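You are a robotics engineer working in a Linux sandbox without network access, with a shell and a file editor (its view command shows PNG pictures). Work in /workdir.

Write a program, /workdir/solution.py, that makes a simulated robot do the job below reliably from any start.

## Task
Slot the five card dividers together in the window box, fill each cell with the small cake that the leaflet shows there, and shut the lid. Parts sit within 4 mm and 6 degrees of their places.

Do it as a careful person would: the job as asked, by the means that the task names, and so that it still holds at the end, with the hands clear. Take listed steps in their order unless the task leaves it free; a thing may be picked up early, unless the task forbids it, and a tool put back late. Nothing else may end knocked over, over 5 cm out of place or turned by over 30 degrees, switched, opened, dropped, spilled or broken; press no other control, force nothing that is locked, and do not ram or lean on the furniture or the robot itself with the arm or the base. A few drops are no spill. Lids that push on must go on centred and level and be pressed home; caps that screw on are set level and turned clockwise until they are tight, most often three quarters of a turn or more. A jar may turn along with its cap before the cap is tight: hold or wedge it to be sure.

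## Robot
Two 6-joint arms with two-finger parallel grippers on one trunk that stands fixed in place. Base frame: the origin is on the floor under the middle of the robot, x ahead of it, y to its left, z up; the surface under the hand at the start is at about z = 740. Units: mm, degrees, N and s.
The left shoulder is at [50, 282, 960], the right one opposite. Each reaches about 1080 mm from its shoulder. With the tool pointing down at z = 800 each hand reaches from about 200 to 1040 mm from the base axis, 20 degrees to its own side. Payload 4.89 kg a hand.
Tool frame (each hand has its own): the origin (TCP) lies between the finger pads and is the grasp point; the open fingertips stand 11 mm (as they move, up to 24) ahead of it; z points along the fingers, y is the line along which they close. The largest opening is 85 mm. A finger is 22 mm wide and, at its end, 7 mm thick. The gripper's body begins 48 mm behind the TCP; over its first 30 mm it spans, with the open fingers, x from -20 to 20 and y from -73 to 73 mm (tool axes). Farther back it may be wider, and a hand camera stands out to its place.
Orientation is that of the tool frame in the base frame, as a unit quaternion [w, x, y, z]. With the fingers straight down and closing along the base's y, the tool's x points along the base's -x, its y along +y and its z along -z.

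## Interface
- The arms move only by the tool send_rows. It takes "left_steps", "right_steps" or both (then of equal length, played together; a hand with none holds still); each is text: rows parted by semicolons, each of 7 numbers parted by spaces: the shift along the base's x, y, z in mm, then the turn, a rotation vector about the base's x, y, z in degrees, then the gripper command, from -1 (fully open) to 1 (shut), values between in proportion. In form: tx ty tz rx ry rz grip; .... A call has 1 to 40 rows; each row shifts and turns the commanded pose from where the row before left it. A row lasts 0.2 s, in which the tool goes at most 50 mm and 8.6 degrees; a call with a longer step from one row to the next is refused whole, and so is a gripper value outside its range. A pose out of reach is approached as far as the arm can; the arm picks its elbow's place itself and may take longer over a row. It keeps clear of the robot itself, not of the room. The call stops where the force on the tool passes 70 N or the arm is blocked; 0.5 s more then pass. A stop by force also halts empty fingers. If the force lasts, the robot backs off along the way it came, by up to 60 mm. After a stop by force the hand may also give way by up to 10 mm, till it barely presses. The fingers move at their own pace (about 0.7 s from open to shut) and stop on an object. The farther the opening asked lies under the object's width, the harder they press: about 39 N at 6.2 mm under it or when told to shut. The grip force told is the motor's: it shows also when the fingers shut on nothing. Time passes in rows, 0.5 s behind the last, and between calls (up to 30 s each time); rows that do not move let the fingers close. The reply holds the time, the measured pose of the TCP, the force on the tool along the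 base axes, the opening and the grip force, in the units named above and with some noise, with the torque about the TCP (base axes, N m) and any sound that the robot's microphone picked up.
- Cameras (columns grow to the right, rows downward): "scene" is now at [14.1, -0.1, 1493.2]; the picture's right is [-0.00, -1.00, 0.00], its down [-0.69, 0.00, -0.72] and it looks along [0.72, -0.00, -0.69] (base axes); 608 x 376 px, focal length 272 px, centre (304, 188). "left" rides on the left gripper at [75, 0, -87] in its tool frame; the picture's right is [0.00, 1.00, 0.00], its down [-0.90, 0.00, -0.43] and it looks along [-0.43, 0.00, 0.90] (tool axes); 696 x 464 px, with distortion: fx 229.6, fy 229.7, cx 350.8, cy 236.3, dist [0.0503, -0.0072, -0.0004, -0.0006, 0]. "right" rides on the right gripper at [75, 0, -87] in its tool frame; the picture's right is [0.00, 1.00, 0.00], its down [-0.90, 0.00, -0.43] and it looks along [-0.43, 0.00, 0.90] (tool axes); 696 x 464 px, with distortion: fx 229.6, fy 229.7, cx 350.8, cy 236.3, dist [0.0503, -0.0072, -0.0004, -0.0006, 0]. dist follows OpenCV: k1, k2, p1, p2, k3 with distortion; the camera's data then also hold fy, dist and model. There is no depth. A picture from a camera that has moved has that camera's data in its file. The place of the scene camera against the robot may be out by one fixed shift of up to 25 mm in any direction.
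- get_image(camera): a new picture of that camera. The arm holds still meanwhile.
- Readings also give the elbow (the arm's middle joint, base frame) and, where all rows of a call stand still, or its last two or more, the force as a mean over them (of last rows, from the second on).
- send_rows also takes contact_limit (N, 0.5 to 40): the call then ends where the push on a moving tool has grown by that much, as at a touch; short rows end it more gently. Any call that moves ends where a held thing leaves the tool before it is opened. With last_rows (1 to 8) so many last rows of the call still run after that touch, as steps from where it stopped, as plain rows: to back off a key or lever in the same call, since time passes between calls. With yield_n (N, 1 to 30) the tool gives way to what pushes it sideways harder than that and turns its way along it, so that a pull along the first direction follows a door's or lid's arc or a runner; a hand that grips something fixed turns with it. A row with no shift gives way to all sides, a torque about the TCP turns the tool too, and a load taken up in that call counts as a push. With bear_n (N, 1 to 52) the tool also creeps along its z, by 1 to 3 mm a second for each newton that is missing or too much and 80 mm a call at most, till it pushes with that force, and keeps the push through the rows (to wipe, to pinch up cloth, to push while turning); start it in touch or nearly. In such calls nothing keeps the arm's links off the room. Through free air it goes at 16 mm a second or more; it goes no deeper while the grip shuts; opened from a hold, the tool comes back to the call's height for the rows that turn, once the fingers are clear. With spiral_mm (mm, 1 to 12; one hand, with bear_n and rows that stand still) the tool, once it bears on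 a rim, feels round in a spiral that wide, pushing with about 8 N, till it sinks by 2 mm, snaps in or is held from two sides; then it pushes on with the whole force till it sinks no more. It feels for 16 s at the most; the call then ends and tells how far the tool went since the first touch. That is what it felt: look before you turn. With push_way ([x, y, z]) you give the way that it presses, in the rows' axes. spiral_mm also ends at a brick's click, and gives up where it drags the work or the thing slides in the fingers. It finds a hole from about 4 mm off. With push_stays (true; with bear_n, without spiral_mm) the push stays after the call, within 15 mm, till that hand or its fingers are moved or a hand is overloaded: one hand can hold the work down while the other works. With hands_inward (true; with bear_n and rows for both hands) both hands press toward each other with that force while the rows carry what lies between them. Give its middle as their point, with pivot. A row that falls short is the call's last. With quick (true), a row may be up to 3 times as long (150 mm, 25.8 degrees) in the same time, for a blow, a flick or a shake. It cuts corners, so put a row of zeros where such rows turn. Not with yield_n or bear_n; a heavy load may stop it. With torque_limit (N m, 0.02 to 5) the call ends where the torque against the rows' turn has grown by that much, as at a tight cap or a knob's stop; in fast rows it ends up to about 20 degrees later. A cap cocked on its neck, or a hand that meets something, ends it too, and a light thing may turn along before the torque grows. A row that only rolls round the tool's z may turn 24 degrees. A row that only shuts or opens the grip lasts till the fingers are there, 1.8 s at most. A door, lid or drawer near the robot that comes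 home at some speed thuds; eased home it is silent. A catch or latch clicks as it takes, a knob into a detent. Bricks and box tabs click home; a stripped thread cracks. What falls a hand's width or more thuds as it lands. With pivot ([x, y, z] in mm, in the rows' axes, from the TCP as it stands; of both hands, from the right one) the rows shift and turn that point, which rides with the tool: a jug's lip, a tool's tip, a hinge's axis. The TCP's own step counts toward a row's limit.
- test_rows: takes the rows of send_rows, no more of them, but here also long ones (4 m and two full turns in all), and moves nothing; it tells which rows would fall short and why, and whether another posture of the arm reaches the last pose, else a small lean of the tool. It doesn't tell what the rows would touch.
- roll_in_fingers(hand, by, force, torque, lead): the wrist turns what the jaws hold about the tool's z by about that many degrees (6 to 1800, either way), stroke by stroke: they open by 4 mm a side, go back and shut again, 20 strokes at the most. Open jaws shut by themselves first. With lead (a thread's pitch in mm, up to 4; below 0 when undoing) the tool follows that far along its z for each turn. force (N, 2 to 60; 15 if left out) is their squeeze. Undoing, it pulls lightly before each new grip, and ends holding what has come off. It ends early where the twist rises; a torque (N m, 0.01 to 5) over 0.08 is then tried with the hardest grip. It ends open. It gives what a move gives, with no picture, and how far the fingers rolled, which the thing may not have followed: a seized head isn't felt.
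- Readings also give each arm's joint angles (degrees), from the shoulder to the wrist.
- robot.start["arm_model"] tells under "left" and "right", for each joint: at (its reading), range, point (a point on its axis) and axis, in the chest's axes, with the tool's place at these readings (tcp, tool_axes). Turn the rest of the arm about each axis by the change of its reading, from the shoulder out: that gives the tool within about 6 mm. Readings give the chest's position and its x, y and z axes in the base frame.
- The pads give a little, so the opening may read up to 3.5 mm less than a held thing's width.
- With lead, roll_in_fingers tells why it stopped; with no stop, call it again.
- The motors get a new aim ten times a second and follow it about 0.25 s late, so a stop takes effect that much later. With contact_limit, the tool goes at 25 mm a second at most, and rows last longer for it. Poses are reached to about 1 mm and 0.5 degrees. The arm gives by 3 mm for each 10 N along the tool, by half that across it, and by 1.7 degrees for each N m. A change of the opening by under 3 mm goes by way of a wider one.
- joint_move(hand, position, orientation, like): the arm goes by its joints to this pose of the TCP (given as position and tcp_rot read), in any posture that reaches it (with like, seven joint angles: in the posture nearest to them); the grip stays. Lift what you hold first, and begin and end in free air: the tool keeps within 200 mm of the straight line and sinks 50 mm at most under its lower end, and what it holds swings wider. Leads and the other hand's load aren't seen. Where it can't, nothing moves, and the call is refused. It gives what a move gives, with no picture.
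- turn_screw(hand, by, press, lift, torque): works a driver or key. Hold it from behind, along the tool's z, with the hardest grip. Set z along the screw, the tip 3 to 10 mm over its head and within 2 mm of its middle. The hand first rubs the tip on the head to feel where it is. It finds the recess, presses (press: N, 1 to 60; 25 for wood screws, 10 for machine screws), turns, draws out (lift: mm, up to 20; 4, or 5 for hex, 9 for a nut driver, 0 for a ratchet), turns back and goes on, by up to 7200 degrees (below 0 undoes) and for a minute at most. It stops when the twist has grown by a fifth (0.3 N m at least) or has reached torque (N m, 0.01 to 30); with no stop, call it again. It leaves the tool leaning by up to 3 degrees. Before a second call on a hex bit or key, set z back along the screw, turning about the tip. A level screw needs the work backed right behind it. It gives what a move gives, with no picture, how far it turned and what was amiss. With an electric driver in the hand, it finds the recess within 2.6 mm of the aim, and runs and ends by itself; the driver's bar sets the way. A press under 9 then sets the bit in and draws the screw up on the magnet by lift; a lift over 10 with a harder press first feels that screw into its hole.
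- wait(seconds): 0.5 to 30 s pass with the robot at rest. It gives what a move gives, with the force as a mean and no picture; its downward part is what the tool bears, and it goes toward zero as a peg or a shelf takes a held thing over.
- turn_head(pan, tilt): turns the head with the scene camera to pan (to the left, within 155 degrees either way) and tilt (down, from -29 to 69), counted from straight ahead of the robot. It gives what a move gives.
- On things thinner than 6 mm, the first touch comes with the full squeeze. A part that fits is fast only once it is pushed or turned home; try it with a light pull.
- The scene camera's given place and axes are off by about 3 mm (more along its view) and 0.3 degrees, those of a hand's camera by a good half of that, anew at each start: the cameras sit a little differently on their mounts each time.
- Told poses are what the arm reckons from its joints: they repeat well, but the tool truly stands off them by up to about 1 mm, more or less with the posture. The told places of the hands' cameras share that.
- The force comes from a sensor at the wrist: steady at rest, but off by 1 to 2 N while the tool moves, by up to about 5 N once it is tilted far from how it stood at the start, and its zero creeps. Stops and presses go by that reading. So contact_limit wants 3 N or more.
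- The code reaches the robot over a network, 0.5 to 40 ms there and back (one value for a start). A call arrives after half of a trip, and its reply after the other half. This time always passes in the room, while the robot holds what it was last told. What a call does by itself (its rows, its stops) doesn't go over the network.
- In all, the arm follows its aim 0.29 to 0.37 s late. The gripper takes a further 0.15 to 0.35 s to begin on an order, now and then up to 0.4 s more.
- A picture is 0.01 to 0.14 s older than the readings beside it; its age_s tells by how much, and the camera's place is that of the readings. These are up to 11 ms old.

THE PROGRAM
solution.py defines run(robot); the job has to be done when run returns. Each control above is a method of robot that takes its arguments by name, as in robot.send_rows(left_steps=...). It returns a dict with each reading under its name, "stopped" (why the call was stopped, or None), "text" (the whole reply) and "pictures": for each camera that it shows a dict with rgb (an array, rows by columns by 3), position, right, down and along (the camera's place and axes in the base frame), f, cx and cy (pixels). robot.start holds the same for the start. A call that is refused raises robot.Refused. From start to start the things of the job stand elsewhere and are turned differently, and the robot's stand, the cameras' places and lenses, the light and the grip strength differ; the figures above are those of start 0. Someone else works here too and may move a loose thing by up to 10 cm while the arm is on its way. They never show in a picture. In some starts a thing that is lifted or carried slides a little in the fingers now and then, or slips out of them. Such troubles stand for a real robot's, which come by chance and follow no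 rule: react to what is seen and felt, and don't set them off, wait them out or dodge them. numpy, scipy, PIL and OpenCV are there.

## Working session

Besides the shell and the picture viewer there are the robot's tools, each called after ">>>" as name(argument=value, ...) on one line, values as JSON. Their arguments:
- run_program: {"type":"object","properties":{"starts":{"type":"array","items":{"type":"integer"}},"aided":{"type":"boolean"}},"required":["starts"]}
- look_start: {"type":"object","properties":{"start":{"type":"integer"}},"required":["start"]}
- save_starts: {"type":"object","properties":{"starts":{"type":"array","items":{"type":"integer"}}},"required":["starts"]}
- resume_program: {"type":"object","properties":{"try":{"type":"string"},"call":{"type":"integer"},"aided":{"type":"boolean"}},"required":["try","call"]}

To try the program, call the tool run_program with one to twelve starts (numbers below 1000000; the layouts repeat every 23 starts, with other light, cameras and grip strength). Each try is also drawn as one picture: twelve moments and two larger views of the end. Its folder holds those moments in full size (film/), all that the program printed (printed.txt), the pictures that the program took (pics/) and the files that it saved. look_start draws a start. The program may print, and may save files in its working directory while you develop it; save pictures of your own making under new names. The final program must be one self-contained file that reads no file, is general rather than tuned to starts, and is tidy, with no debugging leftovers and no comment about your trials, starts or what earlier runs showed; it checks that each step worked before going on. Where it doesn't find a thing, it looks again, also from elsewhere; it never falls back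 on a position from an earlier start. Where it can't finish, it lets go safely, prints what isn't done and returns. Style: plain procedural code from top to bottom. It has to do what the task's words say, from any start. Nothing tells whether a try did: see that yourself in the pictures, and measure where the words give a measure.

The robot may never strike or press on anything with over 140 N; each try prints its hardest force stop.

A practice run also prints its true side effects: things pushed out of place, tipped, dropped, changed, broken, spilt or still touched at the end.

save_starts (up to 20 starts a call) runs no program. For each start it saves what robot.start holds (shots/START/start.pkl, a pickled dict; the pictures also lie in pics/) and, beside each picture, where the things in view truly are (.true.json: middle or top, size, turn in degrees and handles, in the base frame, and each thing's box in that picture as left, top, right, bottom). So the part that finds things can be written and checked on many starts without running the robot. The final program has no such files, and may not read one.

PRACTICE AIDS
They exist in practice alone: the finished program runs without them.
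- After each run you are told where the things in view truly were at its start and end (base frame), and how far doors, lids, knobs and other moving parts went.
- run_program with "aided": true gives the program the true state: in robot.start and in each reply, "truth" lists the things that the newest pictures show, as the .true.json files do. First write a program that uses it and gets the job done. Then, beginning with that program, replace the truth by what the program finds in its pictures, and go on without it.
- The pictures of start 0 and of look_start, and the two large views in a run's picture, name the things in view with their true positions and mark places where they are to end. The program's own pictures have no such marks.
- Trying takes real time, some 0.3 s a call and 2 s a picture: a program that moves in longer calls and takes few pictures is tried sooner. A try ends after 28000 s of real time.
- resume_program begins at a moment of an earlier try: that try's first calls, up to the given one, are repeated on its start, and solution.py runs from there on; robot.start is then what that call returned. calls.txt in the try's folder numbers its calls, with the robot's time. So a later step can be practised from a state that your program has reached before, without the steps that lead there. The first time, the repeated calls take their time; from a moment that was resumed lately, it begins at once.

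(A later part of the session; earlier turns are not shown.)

View /workdir/pics/lab0.png

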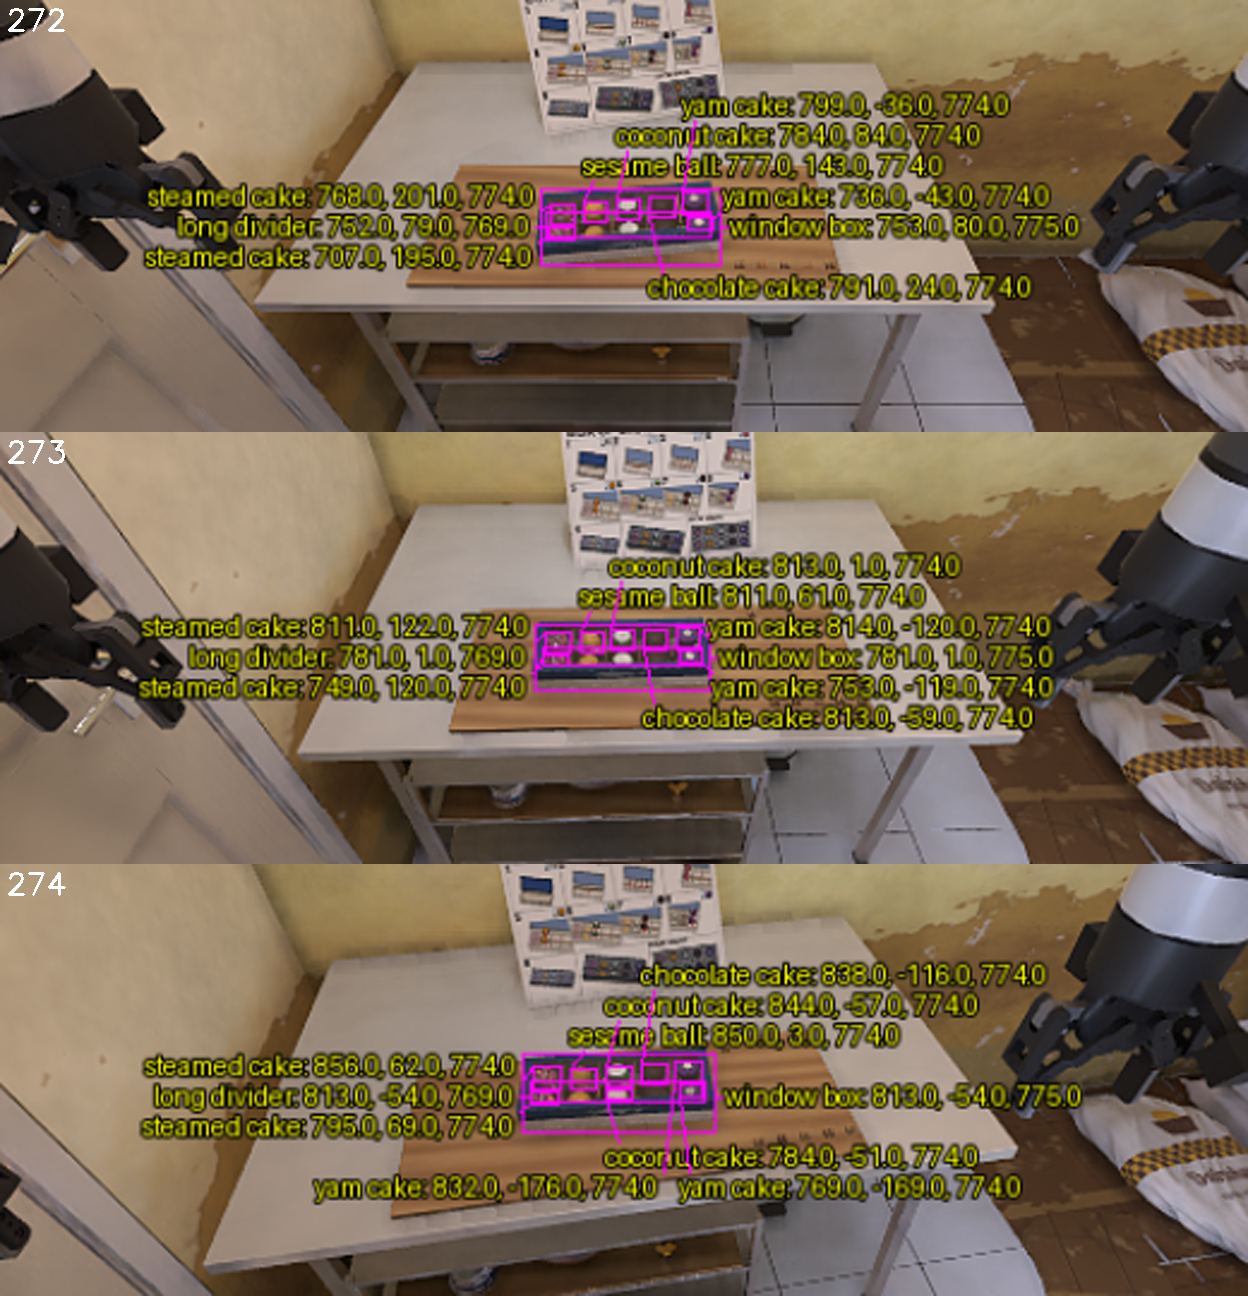

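View /workdir/pics/lab1.png

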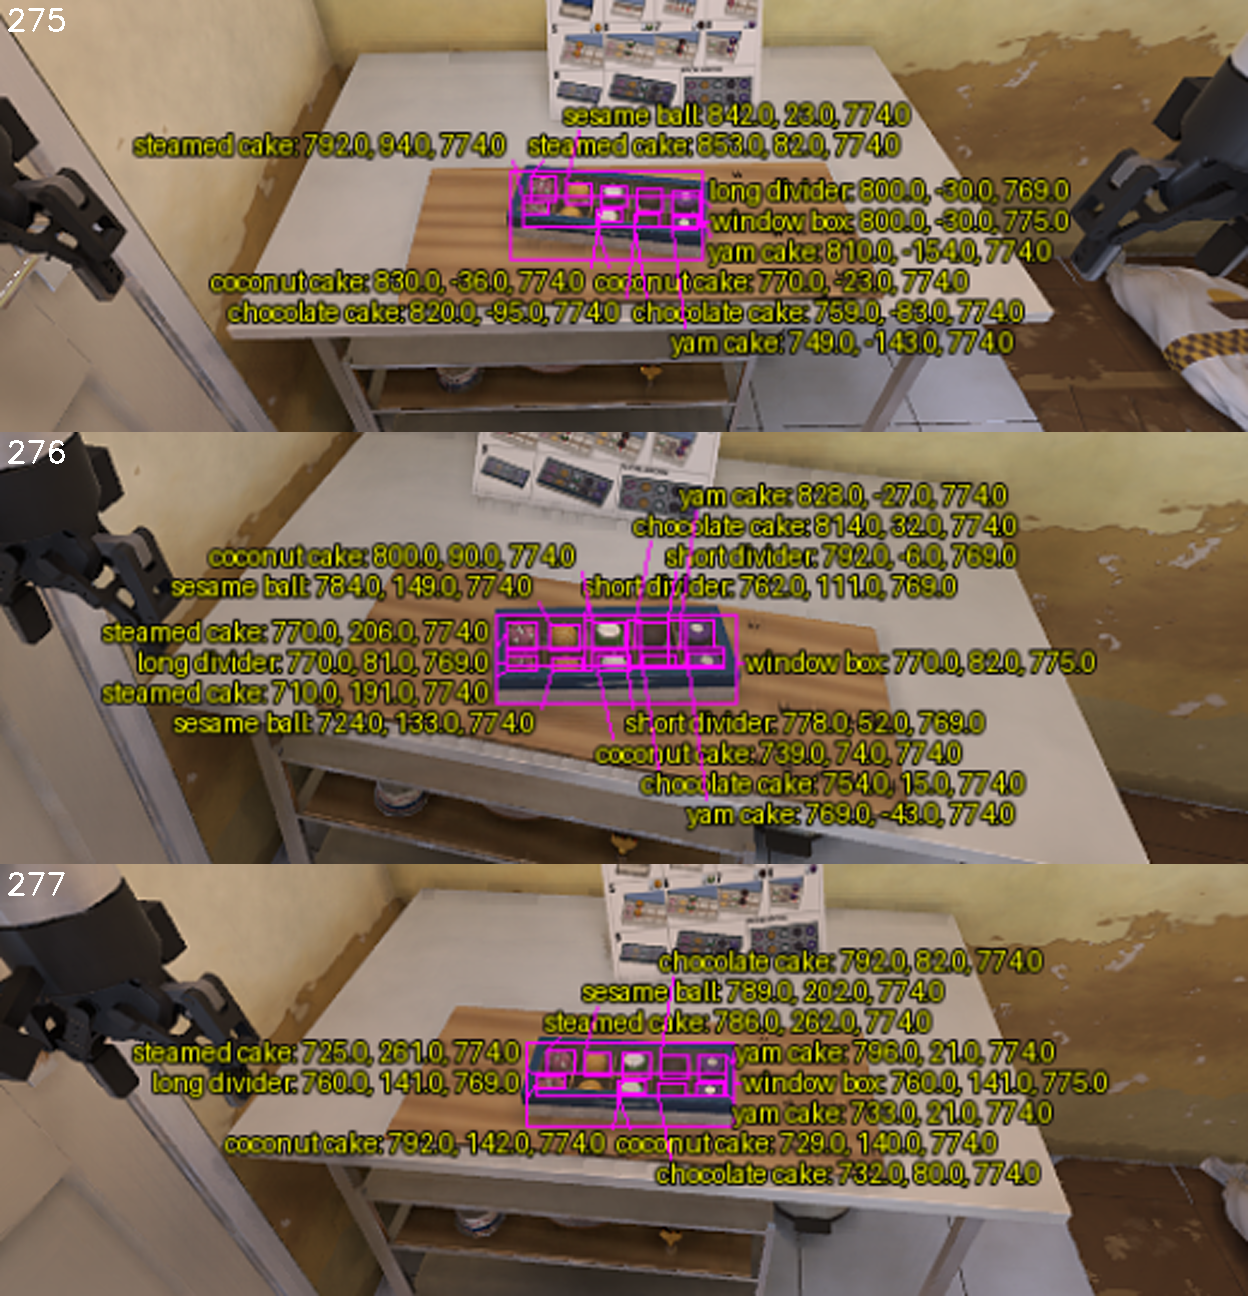

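View /workdir/pics/lab2.png

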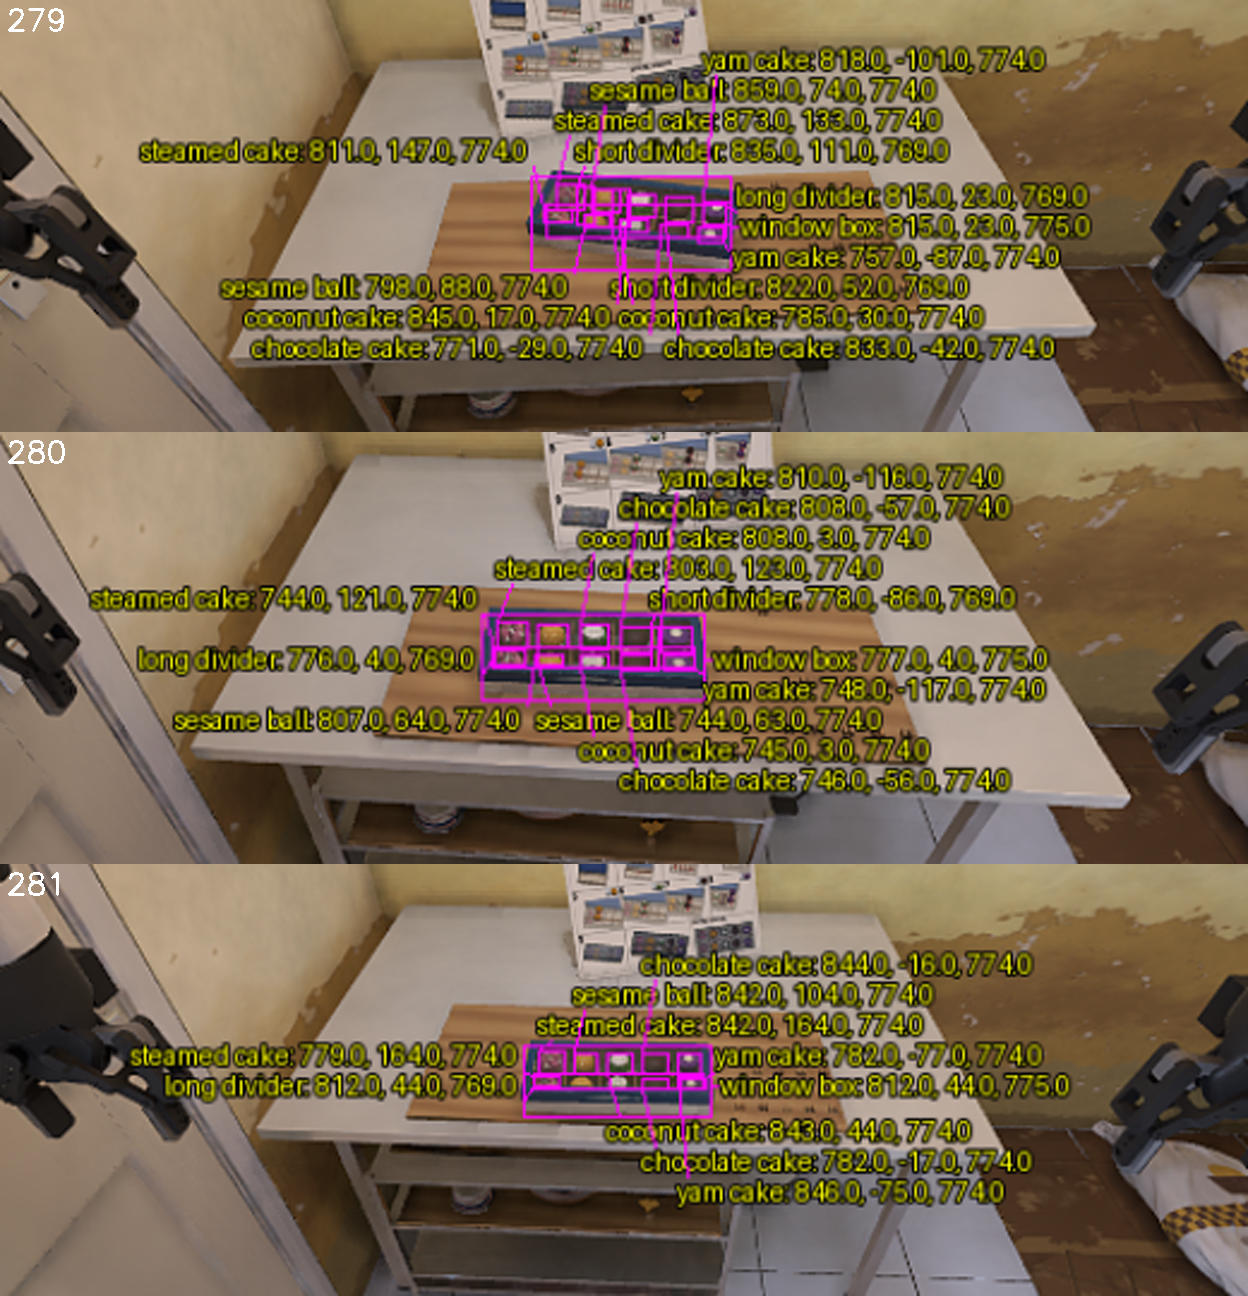

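View /workdir/pics/lab3.png

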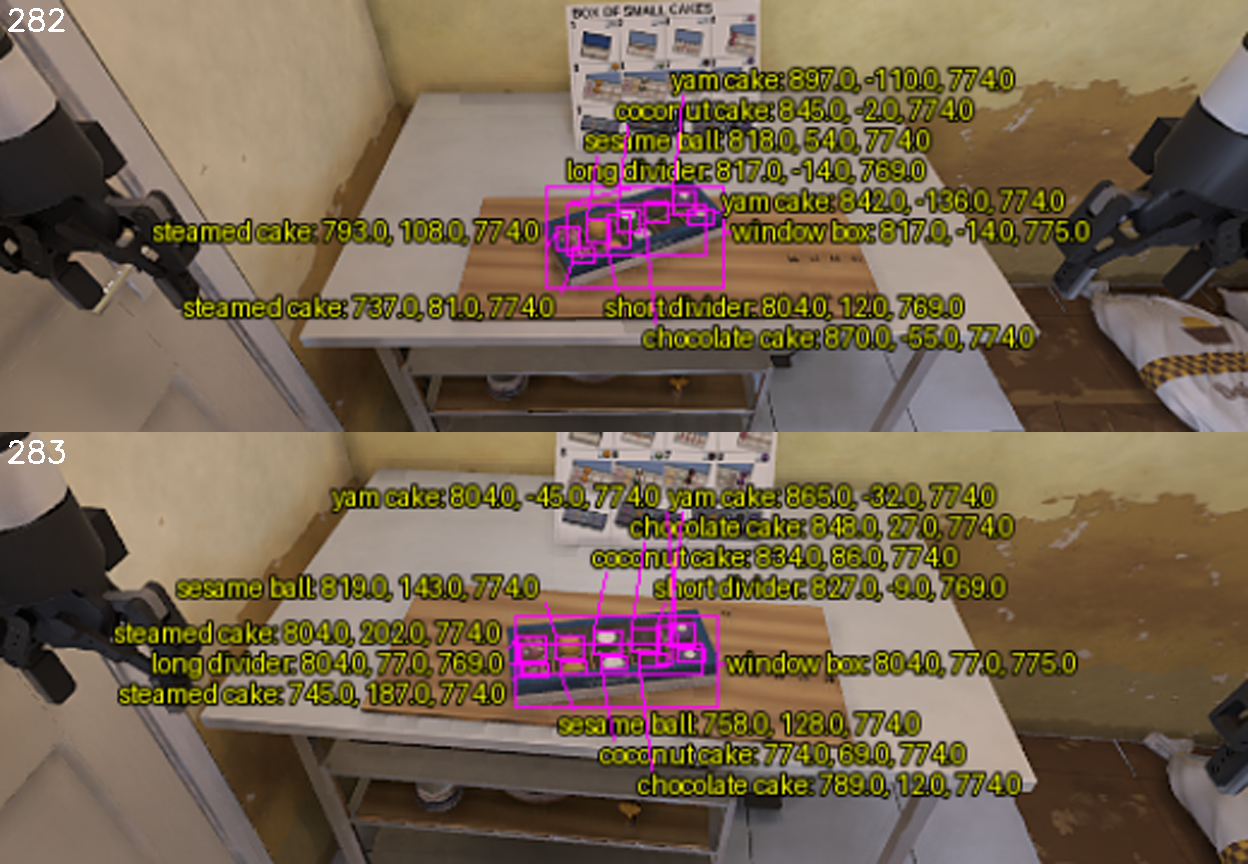

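```bash
cat > /tmp/offs.py <<'E'
import numpy as np
X=dict(st=-120,se=-60,co=0,ch=60,ya=120)
D={
272:((753,80),"ya 799 -36;co 784 84;se 777 143;st 768 201;st 707 195;ya 736 -43;ch 791 24;L 752 79"),
273:((781,1),"co 813 1;se 811 61;st 811 122;st 749 120;ya 814 -120;ya 753 -119;ch 813 -59;L 781 1"),
274:((813,-54),"ch 838 -116;co 844 -57;se 850 3;st 856 62;st 795 69;co 784 -51;ya 832 -176;ya 769 -169;L 813 -54"),
275:((800,-30),"se 842 23;st 792 94;st 853 82;ya 810 -154;co 830 -36;co 770 -23;ch 820 -95;ch 759 -83;ya 749 -143;L 800 -30"),
276:((770,82),"ya 828 -27;ch 814 32;co 800 90;se 784 149;st 770 206;st 710 191;se 724 133;co 739 74;ch 754 15;ya 769 -43;L 770 81;S 792 -6;S 762 111;S 778 52"),
277:((760,141),"ch 792 82;se 789 202;st 786 262;st 725 261;ya 796 21;ya 733 21;co 792 142;co 729 140;ch 732 80;L 760 141"),
279:((815,23),"ya 818 -101;se 859 74;st 873 133;st 811 147;ya 757 -87;se 798 88;co 845 17;co 785 30;ch 771 -29;ch 833 -42;L 815 23;S 835 111;S 822 52"),
280:((777,4),"ya 810 -116;ch 808 -57;co 808 3;st 803 123;st 744 121;ya 748 -117;se 807 64;se 744 63;co 745 3;ch 746 -56;L 776 4;S 778 -86"),
281:((812,44),"ch 844 -16;se 842 104;st 842 164;st 779 164;ya 782 -77;co 843 44;ch 782 -17;ya 846 -75;L 812 44"),
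282:((817,-14),"ya 897 -110;co 845 -2;se 818 54;ya 842 -136;st 793 108;st 737 81;ch 870 -55;L 817 -14;S 804 12"),
283:((804,77),"ya 804 -45;ya 865 -32;ch 848 27;co 834 86;se 819 143;st 804 202;st 745 187;se 758 128;co 774 69;ch 789 12;L 804 77;S 827 -9;S 797 106"),
}
n=0
for s,(c,t) in D.items():
    it=[(p.split()[0],np.array(list(map(float,p.split()[1:])))-c) for p in t.split(';')]
    def errs(a):
        u=np.array([np.cos(a),np.sin(a)]);v=np.array([-u[1],u[0]]);e=[]
        for k,p in it:
            x,y=p@u,p@v
            if k=='L':e.append(np.hypot(x,y))
            elif k=='S':e.append(min(np.hypot(x-q,y) for q in(-90,-30,30,90)))
            else:e.append(np.hypot(x-X[k],abs(y)-31))
        return np.array(e)
    A=np.radians(np.arange(-130,-50,.05));a=min(A,key=lambda a:(errs(a)**2).sum());e=errs(a);n+=len(e)
    print(s,'yaw %.1f parts %d mean %.1f max %.1f'%(np.degrees(a),len(e),e.mean(),e.max()),it[e.argmax()][0])
print(n,'of',11*15)
E
python3 /tmp/offs.py; cd /workdir; cmp solution.py /tmp/solution_068.py && echo unchanged
```

```text
272 yaw -82.9 parts 8 mean 0.9 max 2.2 st
273 yaw -89.2 parts 8 mean 0.8 max 1.5 ya
274 yaw -95.9 parts 9 mean 0.7 max 1.8 co
275 yaw -100.4 parts 10 mean 0.8 max 1.5 co
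276 yaw -75.8 parts 14 mean 1.0 max 1.8 se
277 yaw -88.0 parts 10 mean 0.8 max 1.4 ya
279 yaw -103.0 parts 13 mean 0.6 max 1.4 ch
280 yaw -88.9 parts 12 mean 1.3 max 3.1 st
281 yaw -89.1 parts 9 mean 0.6 max 1.3 ya
282 yaw -64.3 parts 9 mean 0.8 max 1.4 co
283 yaw -75.5 parts 13 mean 1.0 max 1.9 ya
115 of 165
unchanged
```

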